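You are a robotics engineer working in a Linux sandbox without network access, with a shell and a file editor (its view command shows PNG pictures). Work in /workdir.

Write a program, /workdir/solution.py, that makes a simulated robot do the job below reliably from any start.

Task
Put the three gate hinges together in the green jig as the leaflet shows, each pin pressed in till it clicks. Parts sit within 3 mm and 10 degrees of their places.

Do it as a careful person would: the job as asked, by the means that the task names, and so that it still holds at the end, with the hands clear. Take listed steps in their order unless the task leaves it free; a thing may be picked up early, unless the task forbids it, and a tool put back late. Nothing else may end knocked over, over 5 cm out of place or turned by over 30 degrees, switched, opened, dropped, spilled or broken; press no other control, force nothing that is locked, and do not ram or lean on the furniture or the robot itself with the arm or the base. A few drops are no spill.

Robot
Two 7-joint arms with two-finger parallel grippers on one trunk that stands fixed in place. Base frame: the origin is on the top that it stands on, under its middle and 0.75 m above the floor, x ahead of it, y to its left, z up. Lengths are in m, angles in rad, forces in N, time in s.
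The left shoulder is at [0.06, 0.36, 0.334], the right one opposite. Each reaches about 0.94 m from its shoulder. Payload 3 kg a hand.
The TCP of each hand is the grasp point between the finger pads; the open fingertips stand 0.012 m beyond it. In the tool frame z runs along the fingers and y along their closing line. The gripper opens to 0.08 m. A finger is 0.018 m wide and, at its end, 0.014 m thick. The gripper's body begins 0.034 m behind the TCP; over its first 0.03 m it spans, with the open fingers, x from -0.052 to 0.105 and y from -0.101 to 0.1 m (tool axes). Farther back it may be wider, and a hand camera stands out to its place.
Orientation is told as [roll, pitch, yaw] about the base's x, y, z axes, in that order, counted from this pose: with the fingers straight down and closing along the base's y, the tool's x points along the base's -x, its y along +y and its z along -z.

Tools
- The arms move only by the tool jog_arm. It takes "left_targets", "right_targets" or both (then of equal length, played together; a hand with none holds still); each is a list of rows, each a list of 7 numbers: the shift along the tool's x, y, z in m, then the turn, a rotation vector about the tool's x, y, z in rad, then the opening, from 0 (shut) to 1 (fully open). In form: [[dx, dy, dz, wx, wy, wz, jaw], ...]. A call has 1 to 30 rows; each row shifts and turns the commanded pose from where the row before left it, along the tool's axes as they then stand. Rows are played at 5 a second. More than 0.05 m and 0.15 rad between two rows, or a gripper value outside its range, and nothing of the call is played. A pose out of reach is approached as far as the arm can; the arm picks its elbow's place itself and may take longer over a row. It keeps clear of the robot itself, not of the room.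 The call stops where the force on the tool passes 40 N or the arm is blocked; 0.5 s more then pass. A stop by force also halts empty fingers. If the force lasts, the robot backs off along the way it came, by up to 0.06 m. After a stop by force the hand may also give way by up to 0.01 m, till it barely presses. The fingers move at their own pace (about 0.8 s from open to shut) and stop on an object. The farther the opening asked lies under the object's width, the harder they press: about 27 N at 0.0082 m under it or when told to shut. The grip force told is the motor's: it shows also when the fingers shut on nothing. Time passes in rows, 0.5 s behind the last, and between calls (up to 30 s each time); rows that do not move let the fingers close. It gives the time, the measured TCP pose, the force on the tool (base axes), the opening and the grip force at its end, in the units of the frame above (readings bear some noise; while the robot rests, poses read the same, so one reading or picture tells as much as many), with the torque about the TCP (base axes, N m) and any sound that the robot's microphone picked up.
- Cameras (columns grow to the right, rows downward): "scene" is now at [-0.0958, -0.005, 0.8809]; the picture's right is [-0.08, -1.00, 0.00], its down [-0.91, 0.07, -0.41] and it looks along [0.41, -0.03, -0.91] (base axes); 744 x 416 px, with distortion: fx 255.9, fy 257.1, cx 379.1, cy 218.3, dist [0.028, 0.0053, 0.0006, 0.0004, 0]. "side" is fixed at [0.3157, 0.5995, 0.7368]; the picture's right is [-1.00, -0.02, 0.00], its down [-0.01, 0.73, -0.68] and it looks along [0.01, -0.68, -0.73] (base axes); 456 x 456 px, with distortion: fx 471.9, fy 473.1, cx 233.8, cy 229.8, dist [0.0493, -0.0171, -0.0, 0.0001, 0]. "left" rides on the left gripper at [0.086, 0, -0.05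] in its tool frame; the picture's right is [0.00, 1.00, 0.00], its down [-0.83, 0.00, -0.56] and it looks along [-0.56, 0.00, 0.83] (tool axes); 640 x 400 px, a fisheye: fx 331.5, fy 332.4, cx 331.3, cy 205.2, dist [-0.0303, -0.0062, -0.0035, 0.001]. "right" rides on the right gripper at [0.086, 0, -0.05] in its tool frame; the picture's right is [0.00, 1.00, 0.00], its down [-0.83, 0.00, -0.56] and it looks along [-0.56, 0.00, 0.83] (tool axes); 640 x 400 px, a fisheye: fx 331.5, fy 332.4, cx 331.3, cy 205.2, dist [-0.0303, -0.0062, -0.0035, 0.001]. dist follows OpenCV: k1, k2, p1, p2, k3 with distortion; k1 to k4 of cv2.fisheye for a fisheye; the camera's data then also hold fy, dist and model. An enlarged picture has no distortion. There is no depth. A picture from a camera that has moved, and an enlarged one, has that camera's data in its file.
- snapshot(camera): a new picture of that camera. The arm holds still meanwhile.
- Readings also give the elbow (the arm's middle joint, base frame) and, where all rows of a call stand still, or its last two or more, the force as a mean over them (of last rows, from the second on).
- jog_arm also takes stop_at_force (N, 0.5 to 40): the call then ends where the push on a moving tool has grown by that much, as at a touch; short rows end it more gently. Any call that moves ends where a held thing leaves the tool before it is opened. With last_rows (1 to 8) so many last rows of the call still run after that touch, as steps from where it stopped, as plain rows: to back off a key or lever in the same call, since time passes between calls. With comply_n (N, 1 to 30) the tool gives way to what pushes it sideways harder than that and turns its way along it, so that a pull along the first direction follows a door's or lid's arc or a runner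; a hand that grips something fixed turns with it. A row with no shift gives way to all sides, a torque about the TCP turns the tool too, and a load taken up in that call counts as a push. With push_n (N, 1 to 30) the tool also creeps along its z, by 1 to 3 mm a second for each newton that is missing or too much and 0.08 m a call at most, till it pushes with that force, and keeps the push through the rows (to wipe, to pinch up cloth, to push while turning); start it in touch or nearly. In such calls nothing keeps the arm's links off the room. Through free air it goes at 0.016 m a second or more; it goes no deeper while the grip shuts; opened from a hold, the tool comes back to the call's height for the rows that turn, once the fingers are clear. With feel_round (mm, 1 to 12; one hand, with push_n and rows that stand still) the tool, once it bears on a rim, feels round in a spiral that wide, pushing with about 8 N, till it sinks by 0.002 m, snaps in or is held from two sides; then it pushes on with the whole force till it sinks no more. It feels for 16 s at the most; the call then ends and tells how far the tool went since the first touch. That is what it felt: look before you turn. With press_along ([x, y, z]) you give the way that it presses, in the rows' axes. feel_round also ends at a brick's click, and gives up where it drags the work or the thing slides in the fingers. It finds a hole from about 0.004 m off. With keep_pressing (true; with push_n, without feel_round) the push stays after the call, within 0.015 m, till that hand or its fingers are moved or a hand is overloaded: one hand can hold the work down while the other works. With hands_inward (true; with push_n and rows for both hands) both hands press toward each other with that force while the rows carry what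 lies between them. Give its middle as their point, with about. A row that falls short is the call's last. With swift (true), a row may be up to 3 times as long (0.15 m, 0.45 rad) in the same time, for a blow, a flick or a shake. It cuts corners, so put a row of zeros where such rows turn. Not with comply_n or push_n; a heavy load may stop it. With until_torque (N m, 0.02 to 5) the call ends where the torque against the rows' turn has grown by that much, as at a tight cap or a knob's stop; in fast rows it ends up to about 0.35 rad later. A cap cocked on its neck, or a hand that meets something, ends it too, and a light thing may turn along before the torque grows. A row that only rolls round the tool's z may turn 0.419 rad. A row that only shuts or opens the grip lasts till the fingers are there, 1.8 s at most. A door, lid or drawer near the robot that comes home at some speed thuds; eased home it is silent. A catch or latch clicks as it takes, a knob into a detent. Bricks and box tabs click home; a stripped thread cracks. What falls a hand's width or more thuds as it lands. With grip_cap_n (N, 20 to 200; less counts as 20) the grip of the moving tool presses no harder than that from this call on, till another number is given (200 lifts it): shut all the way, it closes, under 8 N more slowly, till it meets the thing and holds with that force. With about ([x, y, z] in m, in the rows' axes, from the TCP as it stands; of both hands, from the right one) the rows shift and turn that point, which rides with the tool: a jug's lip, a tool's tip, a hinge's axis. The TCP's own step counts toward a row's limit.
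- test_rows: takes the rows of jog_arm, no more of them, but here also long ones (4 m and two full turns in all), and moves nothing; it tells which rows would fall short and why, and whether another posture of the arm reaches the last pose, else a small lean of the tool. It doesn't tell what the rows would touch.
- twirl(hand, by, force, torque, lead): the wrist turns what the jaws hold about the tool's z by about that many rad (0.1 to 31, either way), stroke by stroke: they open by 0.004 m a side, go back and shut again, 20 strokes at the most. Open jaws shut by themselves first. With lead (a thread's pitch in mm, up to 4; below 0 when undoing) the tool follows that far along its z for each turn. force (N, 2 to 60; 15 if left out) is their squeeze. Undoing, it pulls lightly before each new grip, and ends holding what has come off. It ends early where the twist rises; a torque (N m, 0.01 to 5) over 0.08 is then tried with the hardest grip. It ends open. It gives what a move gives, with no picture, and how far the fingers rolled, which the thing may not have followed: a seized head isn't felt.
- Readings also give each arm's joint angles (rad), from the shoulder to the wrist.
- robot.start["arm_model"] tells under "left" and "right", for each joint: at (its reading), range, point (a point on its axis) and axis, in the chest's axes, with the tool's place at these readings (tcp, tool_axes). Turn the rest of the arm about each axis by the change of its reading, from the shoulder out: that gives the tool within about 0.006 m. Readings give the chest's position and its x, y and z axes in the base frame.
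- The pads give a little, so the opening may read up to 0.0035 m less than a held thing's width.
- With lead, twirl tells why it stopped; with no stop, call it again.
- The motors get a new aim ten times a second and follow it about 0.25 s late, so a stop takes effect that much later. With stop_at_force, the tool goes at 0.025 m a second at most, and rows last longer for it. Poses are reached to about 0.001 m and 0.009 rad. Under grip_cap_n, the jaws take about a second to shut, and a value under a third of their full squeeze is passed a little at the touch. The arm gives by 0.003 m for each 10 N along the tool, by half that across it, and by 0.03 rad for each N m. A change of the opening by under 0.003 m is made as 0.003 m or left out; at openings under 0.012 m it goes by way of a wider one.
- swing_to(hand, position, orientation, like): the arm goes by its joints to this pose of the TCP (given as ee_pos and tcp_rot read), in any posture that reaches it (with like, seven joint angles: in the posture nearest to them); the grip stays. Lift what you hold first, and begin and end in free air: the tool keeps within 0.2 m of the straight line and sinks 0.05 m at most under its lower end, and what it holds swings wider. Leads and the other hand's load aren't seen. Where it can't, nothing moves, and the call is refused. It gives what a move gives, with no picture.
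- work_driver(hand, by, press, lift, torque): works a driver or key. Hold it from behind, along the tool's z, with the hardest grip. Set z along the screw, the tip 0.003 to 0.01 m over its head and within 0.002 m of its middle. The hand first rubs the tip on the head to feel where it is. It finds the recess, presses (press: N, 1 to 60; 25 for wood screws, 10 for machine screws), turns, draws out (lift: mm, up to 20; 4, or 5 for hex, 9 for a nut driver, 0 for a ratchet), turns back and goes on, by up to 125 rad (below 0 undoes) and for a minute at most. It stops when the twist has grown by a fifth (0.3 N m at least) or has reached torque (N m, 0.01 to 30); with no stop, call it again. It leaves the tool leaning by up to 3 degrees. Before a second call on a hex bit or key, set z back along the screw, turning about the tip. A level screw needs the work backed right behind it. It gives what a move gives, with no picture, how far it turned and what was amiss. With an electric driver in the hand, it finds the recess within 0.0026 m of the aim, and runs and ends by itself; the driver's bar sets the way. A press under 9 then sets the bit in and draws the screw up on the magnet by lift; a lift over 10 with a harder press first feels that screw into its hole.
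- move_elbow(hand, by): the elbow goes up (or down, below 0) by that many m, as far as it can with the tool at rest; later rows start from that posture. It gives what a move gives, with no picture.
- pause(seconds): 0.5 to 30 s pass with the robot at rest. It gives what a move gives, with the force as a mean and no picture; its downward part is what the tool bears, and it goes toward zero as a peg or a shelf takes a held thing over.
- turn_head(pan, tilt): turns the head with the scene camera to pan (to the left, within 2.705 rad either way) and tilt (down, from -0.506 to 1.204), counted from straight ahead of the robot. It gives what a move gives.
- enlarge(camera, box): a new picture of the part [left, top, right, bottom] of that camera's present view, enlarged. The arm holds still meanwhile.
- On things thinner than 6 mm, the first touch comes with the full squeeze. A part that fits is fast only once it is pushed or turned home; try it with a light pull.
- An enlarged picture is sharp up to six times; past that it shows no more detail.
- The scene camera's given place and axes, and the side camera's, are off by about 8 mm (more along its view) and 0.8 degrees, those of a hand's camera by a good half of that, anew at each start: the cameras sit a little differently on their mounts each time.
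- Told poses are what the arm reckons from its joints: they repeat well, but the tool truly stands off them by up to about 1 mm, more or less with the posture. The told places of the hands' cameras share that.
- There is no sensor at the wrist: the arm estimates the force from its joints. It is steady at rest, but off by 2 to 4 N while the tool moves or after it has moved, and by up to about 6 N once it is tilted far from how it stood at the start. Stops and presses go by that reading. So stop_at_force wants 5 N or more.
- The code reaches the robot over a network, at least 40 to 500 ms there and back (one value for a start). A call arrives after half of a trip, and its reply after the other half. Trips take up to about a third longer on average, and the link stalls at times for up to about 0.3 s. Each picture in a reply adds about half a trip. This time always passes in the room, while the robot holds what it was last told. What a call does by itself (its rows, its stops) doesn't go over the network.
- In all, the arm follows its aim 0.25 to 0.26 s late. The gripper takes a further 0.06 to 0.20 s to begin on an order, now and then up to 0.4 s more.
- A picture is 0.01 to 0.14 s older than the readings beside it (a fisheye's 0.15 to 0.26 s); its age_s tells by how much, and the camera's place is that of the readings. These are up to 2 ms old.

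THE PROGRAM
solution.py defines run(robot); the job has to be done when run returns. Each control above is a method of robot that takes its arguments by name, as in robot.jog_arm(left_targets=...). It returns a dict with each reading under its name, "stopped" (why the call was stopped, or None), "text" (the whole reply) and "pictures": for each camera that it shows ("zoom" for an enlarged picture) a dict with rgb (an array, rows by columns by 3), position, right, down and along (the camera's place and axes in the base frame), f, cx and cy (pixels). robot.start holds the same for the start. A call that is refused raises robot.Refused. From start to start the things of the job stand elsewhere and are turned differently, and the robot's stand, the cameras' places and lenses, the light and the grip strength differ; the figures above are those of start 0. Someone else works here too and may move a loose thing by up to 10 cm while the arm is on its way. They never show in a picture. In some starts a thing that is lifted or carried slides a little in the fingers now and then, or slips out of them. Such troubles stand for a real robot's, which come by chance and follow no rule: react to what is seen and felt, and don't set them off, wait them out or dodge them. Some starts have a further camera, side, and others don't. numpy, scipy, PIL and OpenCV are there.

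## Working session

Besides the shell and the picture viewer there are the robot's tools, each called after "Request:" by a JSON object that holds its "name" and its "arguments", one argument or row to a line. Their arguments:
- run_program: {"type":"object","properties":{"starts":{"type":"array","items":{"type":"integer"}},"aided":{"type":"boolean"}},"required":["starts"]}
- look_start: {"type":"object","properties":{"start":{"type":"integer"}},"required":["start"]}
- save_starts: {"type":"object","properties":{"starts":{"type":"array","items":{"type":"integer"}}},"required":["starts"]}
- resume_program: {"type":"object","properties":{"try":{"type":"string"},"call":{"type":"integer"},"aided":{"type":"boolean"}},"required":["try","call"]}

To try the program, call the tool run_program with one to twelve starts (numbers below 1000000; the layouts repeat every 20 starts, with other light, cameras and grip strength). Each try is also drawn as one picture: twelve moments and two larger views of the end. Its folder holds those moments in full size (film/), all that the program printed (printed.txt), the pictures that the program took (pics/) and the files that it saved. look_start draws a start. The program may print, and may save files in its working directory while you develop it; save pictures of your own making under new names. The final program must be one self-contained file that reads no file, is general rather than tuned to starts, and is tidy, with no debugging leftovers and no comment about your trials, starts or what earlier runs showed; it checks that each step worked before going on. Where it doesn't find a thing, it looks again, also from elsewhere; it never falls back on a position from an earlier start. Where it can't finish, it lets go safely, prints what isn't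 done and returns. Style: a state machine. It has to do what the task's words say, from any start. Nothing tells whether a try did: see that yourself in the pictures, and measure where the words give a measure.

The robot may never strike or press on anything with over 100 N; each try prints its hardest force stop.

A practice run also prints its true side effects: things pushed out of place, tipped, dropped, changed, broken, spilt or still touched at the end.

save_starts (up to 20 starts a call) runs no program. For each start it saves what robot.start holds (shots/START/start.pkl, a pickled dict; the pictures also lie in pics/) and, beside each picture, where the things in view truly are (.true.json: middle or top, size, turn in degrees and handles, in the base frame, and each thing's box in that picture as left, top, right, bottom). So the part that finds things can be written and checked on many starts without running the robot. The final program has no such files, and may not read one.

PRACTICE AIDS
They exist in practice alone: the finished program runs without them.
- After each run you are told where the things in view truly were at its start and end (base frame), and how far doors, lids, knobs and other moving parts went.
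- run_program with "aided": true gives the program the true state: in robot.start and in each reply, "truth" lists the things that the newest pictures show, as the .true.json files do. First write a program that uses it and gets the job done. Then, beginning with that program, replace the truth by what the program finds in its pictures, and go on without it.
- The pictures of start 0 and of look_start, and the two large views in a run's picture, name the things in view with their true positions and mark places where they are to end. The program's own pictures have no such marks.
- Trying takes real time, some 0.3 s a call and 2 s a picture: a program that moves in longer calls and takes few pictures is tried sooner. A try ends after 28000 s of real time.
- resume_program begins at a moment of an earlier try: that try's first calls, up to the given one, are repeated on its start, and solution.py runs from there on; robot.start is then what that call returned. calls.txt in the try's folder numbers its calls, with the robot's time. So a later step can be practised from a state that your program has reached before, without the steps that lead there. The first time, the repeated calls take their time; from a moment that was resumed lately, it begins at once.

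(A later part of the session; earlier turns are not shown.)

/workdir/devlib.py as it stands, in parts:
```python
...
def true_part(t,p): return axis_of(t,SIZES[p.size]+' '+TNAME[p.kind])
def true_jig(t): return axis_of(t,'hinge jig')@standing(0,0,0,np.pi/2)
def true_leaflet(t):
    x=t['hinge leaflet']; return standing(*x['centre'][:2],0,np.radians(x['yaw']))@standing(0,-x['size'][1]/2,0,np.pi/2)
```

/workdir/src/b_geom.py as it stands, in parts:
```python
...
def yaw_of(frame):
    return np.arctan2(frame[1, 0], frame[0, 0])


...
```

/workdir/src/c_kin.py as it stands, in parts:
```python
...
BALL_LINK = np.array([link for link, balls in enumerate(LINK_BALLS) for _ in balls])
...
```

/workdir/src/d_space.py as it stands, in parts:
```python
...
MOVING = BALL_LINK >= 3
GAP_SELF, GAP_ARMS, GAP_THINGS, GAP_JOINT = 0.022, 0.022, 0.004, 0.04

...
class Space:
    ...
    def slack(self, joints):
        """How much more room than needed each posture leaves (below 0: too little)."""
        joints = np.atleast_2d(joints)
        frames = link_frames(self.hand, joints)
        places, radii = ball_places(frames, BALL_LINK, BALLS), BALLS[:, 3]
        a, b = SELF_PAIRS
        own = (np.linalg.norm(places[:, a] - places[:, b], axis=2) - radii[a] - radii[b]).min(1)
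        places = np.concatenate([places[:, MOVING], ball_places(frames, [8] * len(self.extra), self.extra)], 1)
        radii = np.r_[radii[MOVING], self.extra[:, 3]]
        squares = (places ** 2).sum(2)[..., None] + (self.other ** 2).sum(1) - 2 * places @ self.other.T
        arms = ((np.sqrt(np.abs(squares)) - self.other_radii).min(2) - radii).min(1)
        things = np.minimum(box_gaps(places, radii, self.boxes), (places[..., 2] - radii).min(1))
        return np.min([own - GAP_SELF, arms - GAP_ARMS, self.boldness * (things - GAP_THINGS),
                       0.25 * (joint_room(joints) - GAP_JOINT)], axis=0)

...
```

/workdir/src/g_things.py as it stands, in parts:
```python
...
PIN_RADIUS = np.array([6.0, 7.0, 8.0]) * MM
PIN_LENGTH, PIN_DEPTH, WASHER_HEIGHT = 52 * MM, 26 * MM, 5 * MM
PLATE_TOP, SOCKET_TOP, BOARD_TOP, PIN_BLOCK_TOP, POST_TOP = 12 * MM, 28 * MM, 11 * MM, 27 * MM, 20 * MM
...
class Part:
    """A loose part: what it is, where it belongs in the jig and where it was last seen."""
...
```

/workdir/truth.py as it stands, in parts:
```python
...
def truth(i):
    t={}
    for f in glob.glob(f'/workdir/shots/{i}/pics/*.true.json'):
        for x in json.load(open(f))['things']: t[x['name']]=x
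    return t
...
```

```bash
cd /workdir && sed -n 150,260p runs/011_start0/printed.txt | cut -c1-260
```

```text
  [154] 230s jog_arm l  p[0.2161, -0.0186, 0.078] r[-0.005, -0.01, -0.888] F[-0.4, -1.1, 0.6] w0.0223 
  [155] 232s jog_arm l  p[0.215, -0.0154, 0.1114] r[0.003, 0.009, -0.88] F[0.2, -1.2, -0.3] w0.0223 
# SEATED [-0.4 -0.8 4.1 | 0.2 0.1 -0.0] q 0.79 {'name': 'small hinge pin', 'centre': [0.215, -0.018, 0.058], 'size': [0.012, 0.012, 0.052], 'yaw': 8.0, 'tilt': 0, 'foot_top_z': [0.032, 0.084]}
===== medium pin
  [157] 234s jog_arm l  p[0.2149, -0.0154, 0.1114] r[0.003, 0.009, -0.88] F[0.1, -1.0, -0.1] w0.0283 
  [158] 238s swing_to l  p[0.2902, -0.4362, 0.1077] r[-0.001, -0.174, -1.241] F[-0.8, -0.8, 1.3] w0.0283 dq 0.01 
  [159] 239s pause l {'seconds': 0.5} p[0.2902, -0.4359, 0.1071] r[-0.001, -0.173, -1.241] F[-0.5, -0.7, 1.2] w0.0283 
# stored [0.2 0.4 -0.1 | -0.0 0.0 -0.0] q 0.81
  [161] 243s jog_arm l {'stop_at_force': 8} p[0.29, -0.436, 0.0568] r[-0.001, -0.173, -1.241] F[-0.6, -1.7, 1.1] w0.0283 
# stored [0.2 0.2 0.1 | -0.0 0.0 -0.0] q 0.74
# grip miss [0.4 0.7 0.1 | -0.1 -0.1 0.1]
  [163] 245s jog_arm l  p[0.2904, -0.436, 0.057] r[-0.001, -0.174, -1.241] F[-0.4, -1.4, 1.3] w0.0132 
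  [164] 247s jog_arm l  p[0.2901, -0.4349, 0.1064] r[-0.001, -0.173, -1.241] F[-0.6, -1.0, -0.7] w0.0132 
# held [-0.4 -0.2 0.6 | 0.1 -0.1 -0.0] q 0.72 at [0.3 0.1 0.5 | 0.0 0.0 0.0]
  [166] swing_to REFUSED it found no way there; nothing moved {'position': [0.271, -0.398, 0.144], 'like': [1.276, 0.844, 0.039, 1.359, -0.122, 0.688, 0.041]}
  [167] swing_to REFUSED it found no way there; nothing moved {'position': [0.284, -0.428, 0.119], 'like': [1.256, 1.057, 0.071, 1.018, -0.109, 0.869, 0.071]}
  [168] 250s swing_to l  p[0.2892, -0.4333, 0.1094] r[0.007, -0.176, -1.251] F[-0.8, -1.2, -0.9] w0.0132 dq 0.01 
  [169] swing_to REFUSED it found no way there; nothing moved {'position': [0.271, -0.398, 0.144], 'like': [1.276, 0.844, 0.039, 1.359, -0.122, 0.688, 0.041]}
  [170] swing_to REFUSED it found no way there; nothing moved {'position': [0.283, -0.427, 0.121], 'like': [1.257, 1.044, 0.069, 1.04, -0.11, 0.858, 0.069]}
  [171] 252s swing_to l  p[0.2881, -0.4316, 0.1125] r[0.012, -0.189, -1.26] F[-0.7, -0.2, -1.1] w0.0132 dq 0.01 
  [172] swing_to REFUSED it found no way there; nothing moved {'position': [0.271, -0.398, 0.144], 'like': [1.276, 0.844, 0.039, 1.359, -0.122, 0.688, 0.041]}
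  [173] swing_to REFUSED it found no way there; nothing moved {'position': [0.282, -0.425, 0.122], 'like': [1.258, 1.03, 0.067, 1.061, -0.111, 0.847, 0.067]}
  [174] 254s swing_to l  p[0.2856, -0.4304, 0.1156] r[0.021, -0.191, -1.271] F[-1.2, -0.2, -0.4] w0.0132 dq 0.01 
  [175] swing_to REFUSED it found no way there; nothing moved {'position': [0.271, -0.398, 0.144], 'like': [1.276, 0.844, 0.039, 1.359, -0.122, 0.688, 0.041]}
  [176] swing_to REFUSED it found no way there; nothing moved {'position': [0.281, -0.422, 0.126], 'like': [1.261, 1.004, 0.063, 1.103, -0.113, 0.824, 0.064]}
  [177] swing_to REFUSED it found no way there; nothing moved {'position': [0.284, -0.428, 0.119], 'like': [1.256, 1.057, 0.071, 1.018, -0.109, 0.869, 0.071]}
  [178] swing_to REFUSED it found no way there; nothing moved {'position': [0.285, -0.429, 0.118], 'like': [1.255, 1.071, 0.073, 0.997, -0.109, 0.881, 0.073]}
# swing_to was refused: it found no way there; nothing moved
  [179] 257s swing_to l  p[0.2838, -0.3837, 0.156] r[-0.005, -0.274, -1.424] F[-0.8, -1.5, -0.6] w0.0132 dq 0.01 
  [180] 260s swing_to l  p[0.2942, -0.0477, 0.1299] r[0.004, -0.178, -1.241] F[-1.3, -1.3, -0.9] w0.0132 dq 0.01 
  [181] 261s pause l {'seconds': 0.5} p[0.2942, -0.0479, 0.1297] r[0.002, -0.177, -1.241] F[-1.2, -1.4, -1.0] w0.0132 
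# held [-0.1 -0.1 0.2 | 0.1 0.2 -0.0] q 0.74 at [0.0 0.0 0.7 | 0.0 0.0 0.0]
# jig [-0.1 -0.0 -0.1 | 0.0 0.0 -0.0] q 0.70
# base medium lower leaf [0.4 0.1 0.1 | -0.1 0.1 -0.2] q 0.71
  [184] 264s jog_arm l  p[0.2948, -0.0477, 0.113] r[0.002, -0.178, -1.239] F[-0.1, -0.7, 0.2] w0.0132 
# above miss [0.1 -0.2 -0.6 | -0.1 -0.0 0.1]
  [185] 266s jog_arm l {'stop_at_force': 10} p[0.294, -0.0473, 0.0901] r[0.005, -0.168, -1.241] F[-0.8, -1.3, -3.2] w0.0132 stopped in row 8 (left hand): the force on the tool changed by as much as was asked; the commanded pose now lies on the row's line, as f
# in miss [-0.7 0.2 8.5 | 0.4 -0.0 -0.0]
  [187] 270s jog_arm l {'push_n': 28} p[0.2959, -0.0514, 0.0852] r[0.007, -0.176, -1.239] F[-5.3, 3.8, 27.7] w0.0134 heard: snap
# pressed [1.2 -3.9 3.6 | 0.1 -0.3 0.1]
  [189] 273s jog_arm l  p[0.296, -0.0516, 0.0853] r[0.005, -0.178, -1.241] F[-0.8, -1.5, 0.8] w0.0244 
  [190] 274s jog_arm l  p[0.2947, -0.0454, 0.1179] r[0.002, -0.167, -1.239] F[-0.5, -0.4, 0.3] w0.0244 
# SEATED [0.1 -0.6 4.1 | 0.5 0.3 -0.0] q 0.78 {'name': 'medium hinge pin', 'centre': [0.295, -0.048, 0.065], 'size': [0.014, 0.014, 0.052], 'yaw': -12.0, 'tilt': 0, 'foot_top_z': [0.039, 0.091]}
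===== large pin
  [192] 276s jog_arm l  p[0.2945, -0.0457, 0.1176] r[0.002, -0.166, -1.239] F[-0.9, -1.0, 0.6] w0.0304 
  [193] 279s swing_to l  p[0.313, -0.318, 0.1068] r[-0.005, 0.002, -1.59] F[-1.4, -0.6, 0.5] w0.0304 dq 0.02 
  [194] 281s pause l {'seconds': 0.5} p[0.3129, -0.318, 0.1066] r[-0.005, 0.0, -1.59] F[-1.7, -0.1, 0.3] w0.0304 
# stored [-0.2 0.6 -0.3 | 0.1 -0.0 0.0] q 0.84
  [196] 284s jog_arm l {'stop_at_force': 8} p[0.3133, -0.3177, 0.0569] r[0.003, 0.0, -1.59] F[-0.8, -1.6, 0.7] w0.0304 
# stored [0.2 0.0 0.3 | 0.0 -0.0 -0.0] q 0.77
# grip miss [-0.4 0.2 0.1 | 0.0 0.2 0.1]
  [198] 286s jog_arm l  p[0.3132, -0.3176, 0.0571] r[0.005, 0.0, -1.59] F[-0.7, -1.8, 0.7] w0.0153 
  [199] 288s jog_arm l  p[0.313, -0.3169, 0.1073] r[0.003, 0.0, -1.59] F[-2.3, -1.1, -1.0] w0.0153 
# held [-0.5 0.1 0.5 | 0.4 -0.0 -0.0] q 0.75 at [-0.4 0.1 0.6 | 0.0 0.0 0.0]
  [201] 290s swing_to l  p[0.3166, -0.297, 0.1417] r[0.042, -0.08, -1.661] F[-1.3, -1.1, -0.5] w0.0153 dq 0.01 
  [202] 293s swing_to l  p[0.3735, -0.0771, 0.137] r[0.009, -0.002, -1.243] F[-1.4, -1.4, -1.7] w0.0153 dq 0.04 
  [203] 294s pause l {'seconds': 0.5} p[0.3733, -0.0776, 0.1365] r[0.009, 0.0, -1.243] F[-1.7, -1.2, -1.7] w0.0153 
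# held [0.0 0.0 -0.0 | 0.0 0.0 0.0] q 0.78 at [-0.4 0.1 0.6 | 0.0 0.0 0.0]
# jig [-0.1 -0.3 0.3 | -0.0 -0.0 -0.0] q 0.67
# base large lower leaf [0.2 0.4 -0.0 | -0.1 0.2 -0.3] q 0.63
  [206] 297s jog_arm l  p[0.3738, -0.0778, 0.1209] r[0.012, -0.002, -1.237] F[-1.1, -1.5, -0.3] w0.0153 
# above miss [-0.0 -0.2 0.1 | -0.1 -0.0 0.2]
  [207] 299s jog_arm l {'stop_at_force': 10} p[0.374, -0.0783, 0.0968] r[0.012, -0.004, -1.237] F[-1.5, -2.2, -1.2] w0.0153 stopped in row 8 (left hand): the force on the tool changed by as much as was asked; the commanded pose now lies on the row's line, as f
# in miss [0.2 -0.7 8.0 | -0.2 -0.1 0.2]
  [209] 303s jog_arm l {'push_n': 28} p[0.3745, -0.0792, 0.0921] r[0.01, -0.009, -1.236] F[-5.5, 2.5, 26.4] w0.0153 heard: snap
# pressed [0.7 -1.6 3.3 | -0.5 -0.1 0.3]
  [211] 306s jog_arm l  p[0.3745, -0.079, 0.092] r[0.009, -0.01, -1.236] F[-1.4, -1.4, 0.4] w0.0263 
  [212] 307s jog_arm l  p[0.3736, -0.0759, 0.1243] r[0.016, 0.005, -1.243] F[-0.2, -0.6, 0.0] w0.0263 
# SEATED [0.2 -0.5 3.6 | 0.5 0.1 0.0] q 0.82 {'name': 'large hinge pin', 'centre': [0.374, -0.079, 0.072], 'size': [0.016, 0.016, 0.052], 'yaw': 8.0, 'tilt': 0, 'foot_top_z': [0.046, 0.098]}
===== small washer
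  [214] 310s jog_arm l  p[0.3734, -0.0762, 0.124] r[0.019, 0.014, -1.243] F[-0.4, -0.6, 0.0] w0.0343 
  [215] swing_to REFUSED it found no way there; nothing moved {'position': [0.211, -0.421, 0.08], 'like': [1.252, 1.214, 0.277, 0.801, -0.284, 1.154, -2.738]}
  [216] 312s swing_to l  p[0.3438, -0.2338, 0.1179] r[0.003, 0.031, -2.293] F[0.1, -0.6, 0.4] w0.0343 dq 0.01 
  [217] swing_to REFUSED it found no way there; nothing moved {'position': [0.211, -0.421, 0.08], 'like': [1.252, 1.214, 0.277, 0.801, -0.284, 1.154, -2.738]}
  [218] 315s swing_to l  p[0.3056, -0.3147, 0.1091] r[-0.009, 0.019, -2.922] F[-0.1, -0.9, 0.0] w0.0343 dq 0.01 
  [219] swing_to REFUSED it found no way there; nothing moved {'position': [0.211, -0.421, 0.08], 'like': [1.252, 1.214, 0.277, 0.801, -0.284, 1.154, -2.738]}
  [220] 316s swing_to l  p[0.2798, -0.3537, 0.1026] r[-0.007, 0.014, 3.0] F[-0.1, -1.5, 0.3] w0.0343 dq 0.03 
  [221] swing_to REFUSED it found no way there; nothing moved {'position': [0.211, -0.421, 0.08], 'like': [1.252, 1.214, 0.277, 0.801, -0.284, 1.154, -2.738]}
  [222] swing_to REFUSED it found no way there; nothing moved {'position': [0.262, -0.376, 0.098], 'like': [1.16, 0.987, 0.224, 1.167, -0.232, 1.01, -2.111]}
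  [223] 318s swing_to l  p[0.2705, -0.3654, 0.1002] r[-0.004, 0.012, 2.878] F[-0.5, -1.1, -0.4] w0.0343 dq 0.05 
  [224] swing_to REFUSED it found no way there; nothing moved {'position': [0.211, -0.421, 0.08], 'like': [1.252, 1.214, 0.277, 0.801, -0.284, 1.154, -2.738]}
  [225] swing_to REFUSED it found no way there; nothing moved {'position': [0.253, -0.386, 0.095], 'like': [1.175, 1.025, 0.233, 1.106, -0.241, 1.034, -2.216]}
  [226] swing_to REFUSED it found no way there; nothing moved {'position': [0.262, -0.376, 0.098], 'like': [1.16, 0.987, 0.224, 1.167, -0.232, 1.01, -2.111]}
# swing_to was refused: it found no way there; nothing moved
  [227] 321s swing_to l  p[0.3307, -0.3674, 0.0488] r[-0.058, -0.054, 2.838] F[-0.6, -0.8, -0.2] w0.0343 dq 0.02 
  [228] swing_to REFUSED it found no way there; nothing moved {'position': [0.211, -0.421, 0.08], 'like': [1.037, 1.363, 0.868, 0.759, -0.893, 1.281, -2.589]}
  [229] 323s swing_to l  p[0.2862, -0.387, 0.055] r[-0.039, -0.047, 2.571] F[-0.1, -1.8, 0.3] w0.0343 dq 0.03 
  [230] swing_to REFUSED it found no way there; nothing moved {'position': [0.211, -0.421, 0.08], 'like': [1.037, 1.363, 0.868, 0.759, -0.893, 1.281, -2.589]}
  [231] 325s swing_to l  p[0.2614, -0.398, 0.0613] r[-0.024, -0.04, 2.414] F[0.1, -2.0, -0.3] w0.0343 dq 0.01 
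  [232] swing_to REFUSED it found no way there; nothing moved {'position': [0.211, -0.421, 0.08], 'like': [1.037, 1.363, 0.868, 0.759, -0.893, 1.281, -2.589]}
  [233] 326s swing_to l  p[0.2472, -0.4053, 0.0662] r[-0.014, -0.033, 2.319] F[-1.4, -1.2, 0.0] w0.0343 dq 0.05 
  [234] swing_to REFUSED it found no way there; nothing moved {'position': [0.211, -0.421, 0.08], 'like': [1.037, 1.363, 0.868, 0.759, -0.893, 1.281, -2.589]}
  [235] swing_to REFUSED it found no way there; nothing moved {'position': [0.238, -0.409, 0.069], 'like': [1.026, 1.344, 0.775, 0.768, -0.796, 1.268, -2.462]}
  [236] 328s swing_to l  p[0.2426, -0.4071, 0.0679] r[-0.011, -0.03, 2.286] F[-0.5, -1.4, 0.3] w0.0343 dq 0.01 
  [237] swing_to REFUSED it found no way there; nothing moved {'position': [0.211, -0.421, 0.08], 'like': [1.037, 1.363, 0.868, 0.759, -0.893, 1.281, -2.589]}
  [238] swing_to REFUSED it found no way there; nothing moved {'position': [0.233, -0.411, 0.071], 'like': [1.028, 1.347, 0.791, 0.767, -0.812, 1.271, -2.483]}
  [239] swing_to REFUSED it found no way there; nothing moved {'position': [0.238, -0.409, 0.069], 'like': [1.026, 1.344, 0.775, 0.768, -0.796, 1.268, -2.462]}
# swing_to was refused: it found no way there; nothing moved
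# the left arm has no free way
# the left arm has no free way
  [240] swing_to REFUSED it found no way there; nothing moved {'position': [0.48, -0.346, 0.533], 'like': [-0.3, -0.45, 0.3, 2.0, 0.0, 1.55, 0.0]}
  [241] swing_to REFUSED it found no way there; nothing moved {'position': [0.476, -0.355, 0.541], 'like': [-0.102, -0.45, 0.101, 2.0, 0.0, 1.55, -0.002]}
  [242] swing_to REFUSED it found no way there; nothing moved {'position': [0.476, -0.359, 0.542], 'like': [-0.028, -0.45, 0.027, 2.0, 0.0, 1.55, -0.003]}
  [243] swing_to REFUSED it found no way there; nothing moved {'position': [0.476, -0.36, 0.542], 'like': [-0.015, -0.45, 0.014, 2.0, 0.0, 1.55, -0.003]}
# swing_to was refused: it found no way there; nothing moved
  [244] 341s swing_to l  p[0.4709, -0.3776, 0.1652] r[0.068, 0.414, 2.955] F[0.0, 0.9, -1.1] w0.0343 dq 0.01 
  [245] swing_to REFUSED it found no way there; nothing moved {'position': [0.211, -0.421, 0.08], 'like': [1.428, 1.198, -0.104, 0.807, 0.107, 1.141, -1.464]}
  [246] 342s swing_to l  p[0.3922, -0.3956, 0.1276] r[0.087, 0.258, -3.14] F[-0.9, -0.6, -0.7] w0.0343 dq 0.02 
  [247] swing_to REFUSED it found no way there; nothing moved {'position': [0.211, -0.421, 0.08], 'like': [1.428, 1.198, -0.104, 0.807, 0.107, 1.141, -1.464]}
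  [248] 344s swing_to l  p[0.3381, -0.4053, 0.1083] r[0.075, 0.166, -3.028] F[-0.9, -0.8, 0.1] w0.0343 dq 0.03 
  [249] swing_to REFUSED it found no way there; nothing moved {'position': [0.211, -0.421, 0.08], 'like': [1.428, 1.198, -0.104, 0.807, 0.107, 1.141, -1.464]}
```

View /workdir/start0/pics/000_scene.png

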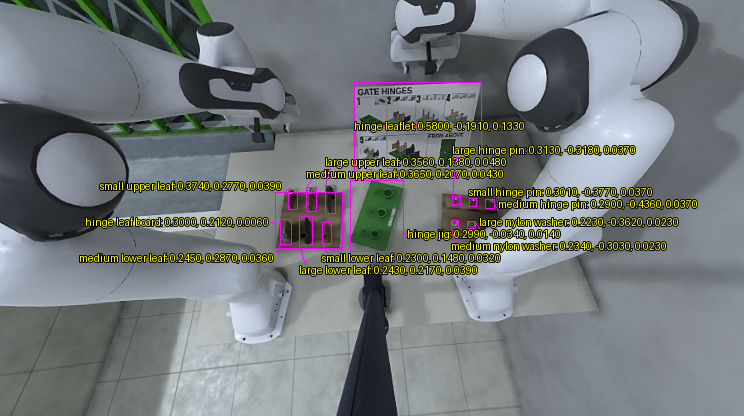

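View /workdir/runs/011_start0/film.png

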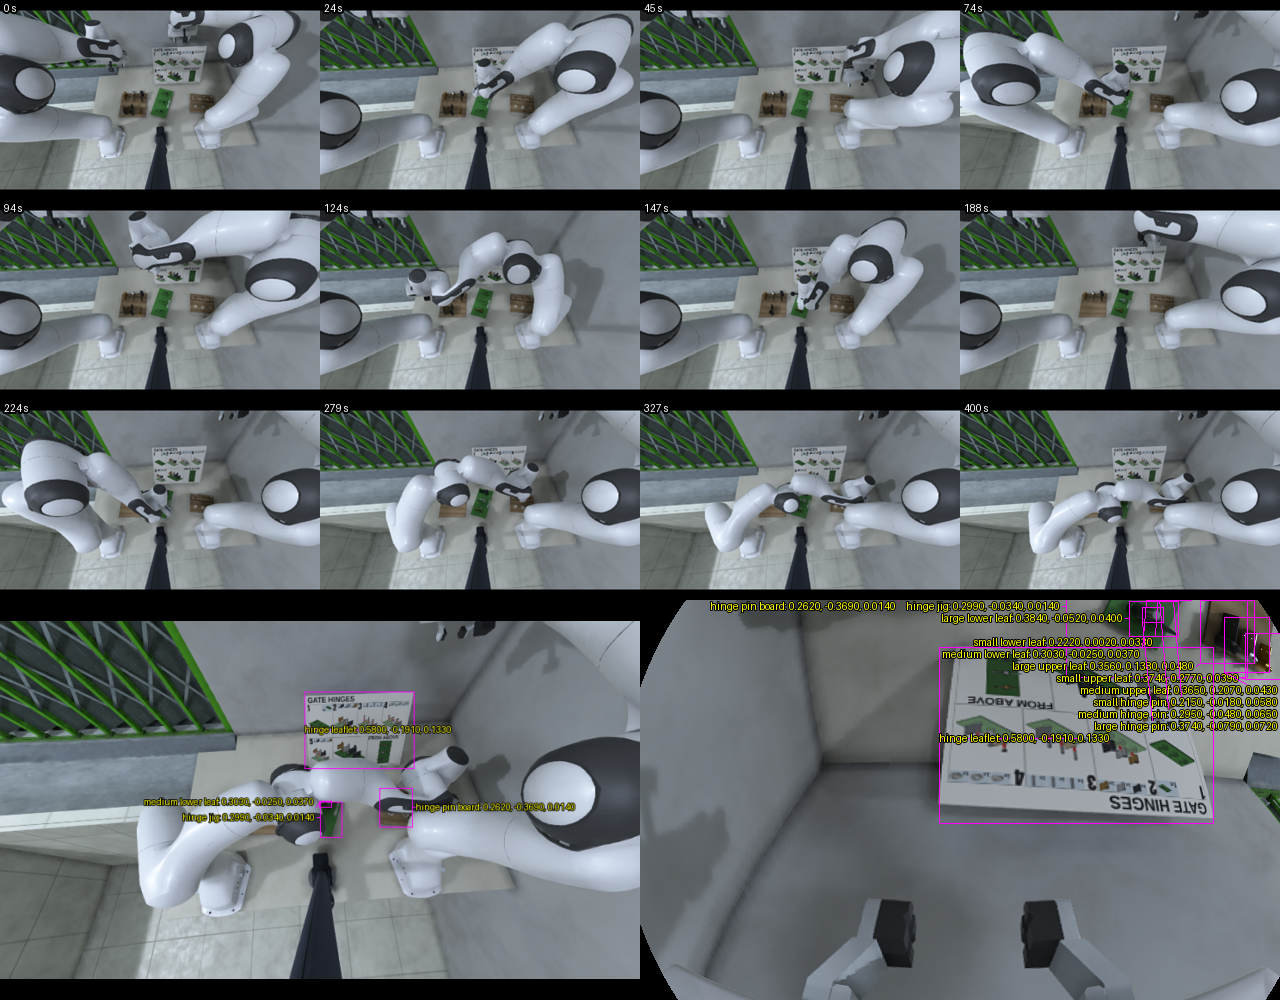

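```bash
cd /workdir && sed -i 's/PIN_LENGTH, PIN_DEPTH, WASHER_HEIGHT = 52 \* MM, 26 \* MM/PIN_LENGTH, PIN_DEPTH, WASHER_HEIGHT = 52 * MM, 22 * MM/' src/g_things.py && python3 - <<'E'
import re
s=open('src/d_space.py').read()
s=s.replace("GAP_SELF, GAP_ARMS, GAP_THINGS, GAP_JOINT = 0.022, 0.022, 0.004, 0.04","GAP_SELF, GAP_THINGS, GAP_JOINT = 0.022, 0.004, 0.04\nGAP_ARMS = np.array([0.03] * 6 + [0.065] * 3)")
s=s.replace("arms = ((np.sqrt(np.abs(squares)) - self.other_radii).min(2) - radii).min(1)","wanted = GAP_ARMS[np.r_[BALL_LINK[MOVING], [0] * len(self.extra)].astype(int)]\n        arms = ((np.sqrt(np.abs(squares)) - self.other_radii).min(2) - radii - wanted).min(1)")
s=s.replace("arms - GAP_ARMS, self","arms, self")
open('src/d_space.py','w').write(s)
E
(python3 reach2.py 0 1 2 3 4 5 6 7 8 9 > r_a.txt 2>&1 &) ; python3 reach2.py 10 11 12 13 14 15 16 17 18 19 > r_b.txt 2>&1; sleep 20; cat r_a.txt r_b.txt; nproc; free -g
```

```text
0 12s l0:R 18/50 | l1:R 16/68 ln-10 | l2:R 21/18 | p0:L 20/73 | p1:L 20/96 ln-10 | p2:L 27/122 | w0:R 30/29 ln-8 f | w1:R 20/37 ln-8 f | w2:R 29/54 ln-8 f | u0:L 24/38 | u1:L 15/70 | u2:L 62/18
1 13s l0:R 17/34 | l1:R 18/52 ln-10 | l2:R 18/80 | p0:L 62/77 | p1:L 47/104 | p2:L 90/49 | w0:L 21/59 | w1:L 16/57 | w2:L 28/49 | u0:L 24/68 | u1:L 15/96 | u2:L 50/49
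2 15s l0:R 17/54 | l1:R 17/47 ln-10 | l2:R 19/26 | p0:L 63/77 | p1:L 48/122 | p2:L 91/122 | w0:L 18/36 ln-16 | w1:L 30/79 | w2:L 22/88 | u0:L 22/22 | u1:L 16/54 | u2:L 51/16
3 13s l0:L 20/54 | l1:R 19/22 | l2:R 26/50 | p0:L 18/66 | p1:L 15/100 | p2:L 23/134 | w0:R 26/15 ln-8 f | w1:R 29/44 ln-8 f | w2:R 16/38 ln-8 f | u0:L 24/32 | u1:L 14/24 | u2:L 82/17
4 17s l0:R 16/15 | l1:R 16/65 ln-10 | l2:R 16/21 | p0:L 54/63 | p1:L 46/105 | p2:L 32/93 | w0:L 20/61 ln-8 | w1:R 19/16 ln-8 f | w2:L  9/51 | u0:L 17/60 | u1:L 14/30 | u2:L 43/69
5 14s l0:R 19/27 | l1:R 18/60 ln-10 | l2:R 18/80 | p0:L 28/78 | p1:L 63/87 | p2:L 25/38 | w0:L 14/50 ln-8 | w1:R 15/16 ln-8 f | w2:R 15/71 ln-8 f | u0:L 22/57 | u1:L 15/87 | u2:L 58/38
6 19s l0:L 16/16 f | l1:FAIL | l2:R 17/40 ln-10 | p0:L 18/52 ln-10 | p1:R 18/16 f | p2:L 11/84 | w0:R 16/18 ln-16 f | w1:R 18/35 ln-16 f | w2:R 18/59 ln-16 f | u0:R 39/22 ln10 | u1:R 15/16 | u2:R 127/15
7 21s l0:R 18/42 | l1:R 19/75 ln-10 | l2:R 16/58 ln-10 | p0:L 17/125 | p1:L 19/119 | p2:L 35/74 | w0:R 25/19 ln-8 f | w1:R 16/73 ln-8 f | w2:R 17/71 ln-8 f | u0:L 23/115 | u1:L 14/96 | u2:L 37/69
8 18s l0:L 15/54 | l1:R 21/26 | l2:R 58/28 | p0:R 29/33 ln-10 | p1:R 22/24 | p2:L 44/76 ln-10 | w0:R 22/59 ln-16 | w1:L 12/90 | w2:R 20/26 ln-8 f | u0:L 24/124 | u1:L 15/81 | u2:L 86/19
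9 12s l0:R 21/48 | l1:R 16/75 ln-10 | l2:R 14/80 | p0:L 19/121 | p1:L 21/78 | p2:L 32/45 | w0:R 16/61 ln-8 f | w1:L 10/56 ln-8 | w2:R 28/68 ln-8 f | u0:L 21/121 | u1:L 16/78 | u2:L 26/46
10 23s l0:R 16/47 | l1:R 16/20 | l2:R 21/16 | p0:L 64/130 ln-10 | p1:R 11/21 ln-10 | p2:L 49/17 | w0:L 14/59 ln-16 | w1:L 20/26 | w2:L 15/20 | u0:L 21/124 | u1:L 14/51 | u2:L 76/20
11 16s l0:R 18/54 | l1:R 14/75 ln-10 | l2:R 14/32 | p0:L 56/23 | p1:L 54/47 ln-10 | p2:L 63/92 | w0:L 16/42 ln-8 | w1:L 19/51 | w2:L 16/50 | u0:L 23/24 | u1:L 14/88 | u2:L 44/69
12 10s l0:R 21/13 | l1:R 14/31 ln-10 | l2:R 18/23 | p0:L 47/94 | p1:L 39/93 | p2:L 70/93 | w0:L 28/28 | w1:L 20/26 | w2:L 31/51 | u0:L 13/38 | u1:L 15/15 | u2:L 53/69
13 19s l0:L 18/37 | l1:R 14/18 | l2:R 64/16 | p0:L 50/39 | p1:L 41/62 ln-10 | p2:L 47/101 | w0:R 17/19 ln16 f | w1:L 17/70 ln-16 | w2:R 18/37 ln-8 f | u0:L 22/17 | u1:L 15/38 | u2:L 103/27
14 14s l0:R 19/54 | l1:R 18/71 ln-10 | l2:R 18/80 | p0:L 28/138 | p1:L 14/89 | p2:L 47/46 ln-10 | w0:R 15/43 ln-8 f | w1:L 15/57 | w2:R 17/54 ln-8 f | u0:L 22/124 | u1:L 15/89 | u2:L 58/25
15 17s l0:R 16/19 | l1:FAIL | l2:R 18/22 ln-10 | p0:L 20/32 | p1:L 21/93 | p2:L 51/93 | w0:R 18/19 ln-16 f | w1:L 22/26 | w2:R 16/60 ln-8 f | u0:L 22/43 | u1:R 14/24 | u2:L 25/69
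16 19s l0:R 18/54 | l1:R 17/31 ln-10 | l2:R 13/45 | p0:L 56/143 | p1:L 39/83 ln-10 | p2:L 58/64 | w0:L 16/61 ln-8 | w1:L 14/57 ln-8 | w2:L 11/64 | u0:L 17/124 | u1:L 14/96 | u2:R 135/43
17 15s l0:R 18/54 | l1:R 20/75 ln-10 | l2:R 18/16 | p0:L 29/45 | p1:L 17/101 | p2:L 28/84 | w0:R 20/50 ln-8 f | w1:R 17/45 ln-8 f | w2:R 29/36 ln-8 f | u0:L 21/45 | u1:L 15/96 | u2:L 51/69
18 13s l0:R 19/54 | l1:R 18/75 ln-10 | l2:R 16/83 | p0:L 17/120 | p1:L 34/62 | p2:L 16/15 | w0:R 17/43 ln-8 f | w1:R 19/41 ln-8 f | w2:R 28/49 ln-8 f | u0:L 19/120 | u1:L 14/62 | u2:L 47/15
19 15s l0:R 18/54 | l1:R -1/26 ln-10 | l2:R 23/18 | p0:L 12/58 | p1:L 12/83 | p2:L 25/34 | w0:R 16/31 ln-16 f | w1:R 33/37 ln-8 f | w2:R 15/22 ln-16 f | u0:R 22/72 | u1:R 14/15 | u2:L 44/42
2
               total        used        free      shared  buff/cache   available
Mem:               3           0           3           0           0           3
Swap:              0           0           0
```

```bash
cd /workdir && cat truth.py && python3 - <<'E'
from dev import *
for i in range(20):
    t=truth(i); out=[]
    for k in ('lower leaf','upper leaf','pin','washer'):
        for s in range(3):
            p=Part(k,s); f=true_part(t,p)
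            out.append('%s%d(%.0f,%.0f%s)'%(k[0],s,f[0,3]*1e3,f[1,3]*1e3,',%.0f'%np.degrees(yaw_of(f)) if p.reach else ''))
    J=true_jig(t); Lf=true_leaflet(t)
    print(i,'J(%.0f,%.0f,%.0f)'%(J[0,3]*1e3,J[1,3]*1e3,np.degrees(yaw_of(J))),'L(%.0f,%.0f)'%(Lf[0,3]*1e3,Lf[1,3]*1e3),' '.join(out))
E
```

```text
import json,glob,pickle,numpy as np
def truth(i):
    t={}
    for f in glob.glob(f'/workdir/shots/{i}/pics/*.true.json'):
        for x in json.load(open(f))['things']: t[x['name']]=x
    return t
def start(i): return pickle.load(open(f'/workdir/shots/{i}/start.pkl','rb'))
0 J(299,-34,69) L(484,-188) l0(209,150,-5) l1(221,289,-5) l2(215,219,-5) u0(395,275,175) u1(389,205,175) u2(384,136,175) p0(301,-377) p1(290,-436) p2(313,-318) w0(211,-421) w1(234,-303) w2(223,-362)
1 J(255,-33,176) L(456,30) l0(218,198,-6) l1(232,338,-6) l2(225,268,-6) u0(406,321,174) u1(399,250,174) u2(393,181,174) p0(363,-289) p1(372,-348) p2(354,-229) w0(292,-360) w1(275,-241) w2(284,-301)
2 J(316,-22,76) L(488,-43) l0(214,190,-7) l1(230,328,-7) l2(222,258,-7) u0(404,307,173) u1(395,238,173) u2(388,169,173) p0(343,-279) p1(333,-339) p2(352,-220) w0(254,-326) w1(273,-207) w2(264,-267)
3 J(268,-75,85) L(445,-81) l0(210,108,-5) l1(222,248,-5) l2(216,178,-5) u0(396,233,175) u1(390,163,175) u2(384,94,175) p0(285,-345) p1(290,-405) p2(280,-285) w0(210,-411) w1(200,-291) w2(205,-351)
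4 J(270,-46,127) L(484,-78) l0(216,197,-1) l1(220,337,-1) l2(218,267,-1) u0(394,334,179) u1(392,264,179) u2(391,195,179) p0(338,-315) p1(372,-365) p2(305,-266) w0(306,-410) w1(239,-311) w2(272,-361)
5 J(240,-15,168) L(476,86) l0(230,180,0) l1(230,320,0) l2(230,250,0) u0(405,320,-180) u1(404,250,-180) u2(405,180,-180) p0(313,-307) p1(337,-362) p2(289,-252) w0(263,-394) w1(216,-284) w2(240,-339)
6 J(205,-73,70) L(377,-99) l0(119,112,-5) l1(131,251,-5) l2(125,181,-5) u0(305,237,175) u1(299,167,175) u2(294,98,175) p0(264,-382) p1(260,-442) p2(267,-322) w0(180,-437) w1(187,-318) w2(184,-377)
7 J(317,-14,170) L(470,-115) l0(208,226,-12) l1(237,363,-12) l2(223,295,-12) u0(409,327,168) u1(394,258,168) u2(379,190,168) p0(303,-310) p1(306,-370) p2(300,-250) w0(226,-374) w1(220,-254) w2(223,-314)
8 J(374,-187,4) L(484,-138) l0(213,66,-8) l1(232,204,-8) l2(222,135,-8) u0(405,181,172) u1(396,112,172) u2(387,42,172) p0(360,-454) p1(366,-513) p2(354,-394) w0(287,-521) w1(275,-402) w2(281,-462)
9 J(323,24,-85) L(483,-56) l0(212,169,-4) l1(223,310,-4) l2(217,240,-4) u0(397,297,176) u1(391,227,176) u2(387,157,176) p0(284,-288) p1(281,-348) p2(287,-228) w0(201,-344) w1(208,-224) w2(204,-284)
10 J(261,-144,-83) L(449,-134) l0(214,118,-1) l1(218,258,-1) l2(216,187,-1) u0(393,254,179) u1(390,184,179) u2(389,114,179) p0(355,-388) p1(338,-445) p2(371,-330) w0(261,-423) w1(295,-308) w2(278,-366)
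11 J(256,-17,36) L(474,-85) l0(215,207,-5) l1(229,346,-5) l2(222,276,-5) u0(403,330,175) u1(396,260,175) u2(390,191,175) p0(355,-338) p1(341,-396) p2(369,-279) w0(263,-377) w1(291,-261) w2(277,-319)
12 J(297,-23,124) L(483,-45) l0(226,174,5) l1(214,313,5) l2(220,244,5) u0(388,329,-175) u1(394,258,-175) u2(401,188,-175) p0(383,-311) p1(389,-371) p2(377,-251) w0(309,-379) w1(297,-260) w2(303,-319)
13 J(271,-142,69) L(466,-146) l0(232,57,7) l1(214,196,7) l2(223,127,7) u0(388,218,-173) u1(396,148,-173) u2(406,79,-173) p0(326,-369) p1(323,-429) p2(328,-309) w0(244,-426) w1(248,-306) w2(246,-366)
14 J(288,-7,-130) L(473,-103) l0(230,180,0) l1(230,320,0) l2(230,250,0) u0(405,320,-180) u1(404,250,-180) u2(405,180,-180) p0(295,-315) p1(270,-370) p2(321,-261) w0(197,-336) w1(248,-227) w2(223,-281)
15 J(226,-48,118) L(428,-62) l0(180,180,0) l1(180,320,0) l2(180,250,0) u0(356,320,-180) u1(356,250,-180) u2(355,180,-180) p0(302,-324) p1(280,-379) p2(325,-268) w0(206,-349) w1(250,-238) w2(228,-294)
16 J(268,-56,-109) L(452,21) l0(215,126,3) l1(209,266,3) l2(212,196,3) u0(383,274,-177) u1(386,204,-177) u2(390,134,-177) p0(355,-343) p1(372,-400) p2(338,-285) w0(295,-423) w1(262,-308) w2(278,-365)
17 J(295,-25,0) L(435,-109) l0(218,191,-5) l1(231,330,-5) l2(224,260,-5) u0(405,314,175) u1(398,245,175) u2(392,175,175) p0(293,-312) p1(291,-372) p2(295,-252) w0(212,-370) w1(215,-250) w2(213,-310)
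18 J(273,17,-110) L(485,39) l0(218,191,-1) l1(221,331,-1) l2(219,261,-1) u0(395,329,179) u1(394,259,179) u2(393,189,179) p0(293,-311) p1(320,-365) p2(267,-257) w0(248,-400) w1(195,-292) w2(221,-346)
19 J(245,-75,0) L(426,-119) l0(165,112,2) l1(162,252,2) l2(163,182,2) u0(336,257,-178) u1(338,187,-178) u2(340,117,-178) p0(274,-353) p1(264,-412) p2(284,-294) w0(186,-399) w1(205,-281) w2(196,-340)
```

```bash
cd /workdir && grep -h -i "test_rows" -A2 runs/00[2-8]*/printed.txt | cut -c1-420 | head -40; cat exp2run.py; head -c 3500 runs/006_start6/printed.txt
```

```text
def run(robot):
    rig,t=begin(robot); boxes=truth_boxes(t)+walls()
    for h in HANDS: travel(rig,h,REST_POSTURES[0],boxes)
    J=axis_of(t,'hinge jig'); jy=yaw_of(J)
    for h in ('right',):
      for k,(dy,z) in enumerate([(-90,.13),(0,.15),(90,.13),(180,.15)]):
        try: goto(rig,h,[down((J[0,3],J[1,3],z),jy+np.radians(dy))],boxes)
        except Trouble as e: print(e); continue
        rig.call('snapshot',camera=h)
        for sx in ((-.085,0,.085) if k in (0,2) else (0,)): zoom(rig,h,apply(J,(sx,0,.02)),.045)
    h='right'
    for n,z,lean,off in [('medium lower leaf',.049,0,0),('small upper leaf',.042,0,0),('large upper leaf',.056,0,0.003),('medium hinge pin',.052,0,.003),('large nylon washer',.029,0,0),('small nylon washer',.029,12,0)]:
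        print('=====',n)
        f=axis_of(t,n); b2=truth_boxes(t,[n]+(['hinge pin board'] if 'washer' in n else []))+walls()
        yaws=yaw_of(f)+np.pi+np.radians([-30,30]) if 'leaf' in n else np.arange(12)*np.pi/6
        tools=[down((f[0,3],f[1,3],z),yaw)@pose((off,0,0),turn((0,s*np.radians(lean),0))) for yaw in yaws for s in ((-1,1) if lean else (0,))]
        try: g=goto(rig,h,tools,b2,.06,REST_POSTURES)
        except Trouble as e: print(e); continue
        c=apply(f,(.02 if 'leaf' in n else 0,0,t[n]['size'][2]*.6)); r=.05 if 'leaf' in n else .025
        rig.set_opening(h,.045); rig.call('snapshot',camera=h); zoom(rig,h,c,r); zoom(rig,h,apply(f,(0,0,t[n]['size'][2]*.9)),.02)
        rig.jog(h,g,.01,stop_at_force=8); zoom(rig,h,c,r)
        rig.set_opening(h,0); zoom(rig,h,c,r)
        rig.jog(h,shifted(g,(0,0,.045)),.01); rig.call('pause',seconds=1); rig.call('snapshot',camera=h); zoom(rig,h,c+(0,0,.04),r); zoom(rig,h,apply(f,(0,0,.045+t[n]['size'][2]*.5)),.025)
        rig.jog(h,shifted(g,(0,0,-.002)),.01,stop_at_force=6); rig.set_opening(h,.045); rig.jog(h,shifted(g,(0,0,.06)),.02)
    travel(rig,h,REST_POSTURES[0],boxes)
  [1] 1s jog_arm l  p[0.5179, 0.2159, 0.3698] r[0.0, 0.0, -0.005] F[-1.1, -0.5, -1.2] w0.0801 
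  [2] 2s jog_arm r  p[0.4881, -0.1991, 0.3702] r[0.0, 0.0, 0.0] F[-0.7, 0.3, -1.2] w0.0801 
route 2 0.1s
  [3] 3s swing_to l  p[0.4921, 0.2498, 0.4371] r[0.011, 0.091, -0.192] F[0.8, -2.0, -2.0] w0.0801 dq 0.01 
  [4] 4s swing_to l  p[0.4755, 0.3604, 0.5418] r[-0.002, -0.042, 0.002] F[2.0, -2.0, -2.3] w0.0801 dq 0.01 
route 1 0.0s
  [5] 7s swing_to r  p[0.4761, -0.3591, 0.5419] r[0.002, -0.042, -0.002] F[-0.7, 0.4, -0.4] w0.0801 dq 0.00 
plan cost 0.24 slack 0.022 [ 1.93 -0.32 -1.05  2.91 -0.64  0.48 -2.88] park [ 0.01 -0.45 -0.01  2.   -0.    1.55  0.  ]
route 1 0.0s
  [6] 12s swing_to r  p[0.2253, -0.073, 0.1301] r[0.002, 0.002, -1.918] F[-0.7, -0.3, -0.6] w0.0801 dq 0.04 
plan cost 0.16 slack 0.022 [ 1.82 -0.4  -0.92  2.91 -0.61  0.57  1.82] park [ 0.01 -0.45 -0.01  2.   -0.    1.55  0.  ]
route 1 0.0s
  [11] 20s swing_to r  p[0.2253, -0.0729, 0.1497] r[0.002, 0.0, -0.346] F[0.4, 0.4, -2.1] w0.0801 dq 0.09 
plan cost 0.11 slack 0.022 [ 1.95 -0.33 -1.07  2.91 -0.65  0.49  0.28] park [ 0.01 -0.45 -0.01  2.   -0.    1.55  0.  ]
route 1 0.0s
  [14] 23s swing_to r  p[0.2249, -0.073, 0.1295] r[-0.003, -0.004, 1.224] F[-0.7, 0.6, -1.0] w0.0801 dq 0.05 
plan cost 0.10 slack 0.021 [ 1.81 -0.39 -0.91  2.91 -0.6   0.56 -1.33] park [ 0.01 -0.45 -0.01  2.   -0.    1.55  0.  ]
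route 1 0.0s
  [19] 27s swing_to r  p[0.2249, -0.0732, 0.1498] r[0.0, -0.004, 2.793] F[0.1, 1.2, -2.1] w0.0801 dq 0.05 
plan cost 0.23 slack 0.022 [ 0.01 -0.24  1.21  2.91  0.62  0.38  1.75] park [ 0.01 -0.45 -0.01  2.   -0.    1.55  0.  ]
route 1 0.0s
  [22] 32s swing_to r  p[0.2251, -0.073, 0.1098] r[0.003, 0.002, -1.136] F[-0.3, 0.1, -0.9] w0.0801 dq 0.05 
plan cost 0.13 slack 0.022 [-0.01 -0.24  1.23  2.91  0.64  0.39 -1.4 ] park [ 0.01 -0.45 -0.01  2.   -0.    1.55  0.  ]
route 1 0.0s
  [27] 38s swing_to r  p[0.2252, -0.0727, 0.1099] r[0.003, 0.002, 2.004] F[0.1, 0.7, -0.6] w0.0801 dq 0.06 
plan cost 4.98 slack -0.026 [ 1.44  0.51  0.01  1.97 -0.01  0.66 -1.59] park [ 0.3  -0.45 -0.3   2.    0.    1.55  0.  ]
real time 43 s
Traceback (most recent call last):
  File "solution.py", line 486, in run
    try: _run(spy)
         ~~~~^^^^^
  File "solution.py", line 441, in run
    g=goto(rig,h,[down((f[0,3],f[1,3],.049),yaw_of(f)+np.pi)],boxes if 0 else b2,.06,REST_POSTURES)
  File "solution.py", line 413, in goto
    if s<-0.005: raise Trouble('tight')
                 ^^^^^^^^^^^^^^^^^^^^^^
<run_path>.Trouble: tight
```

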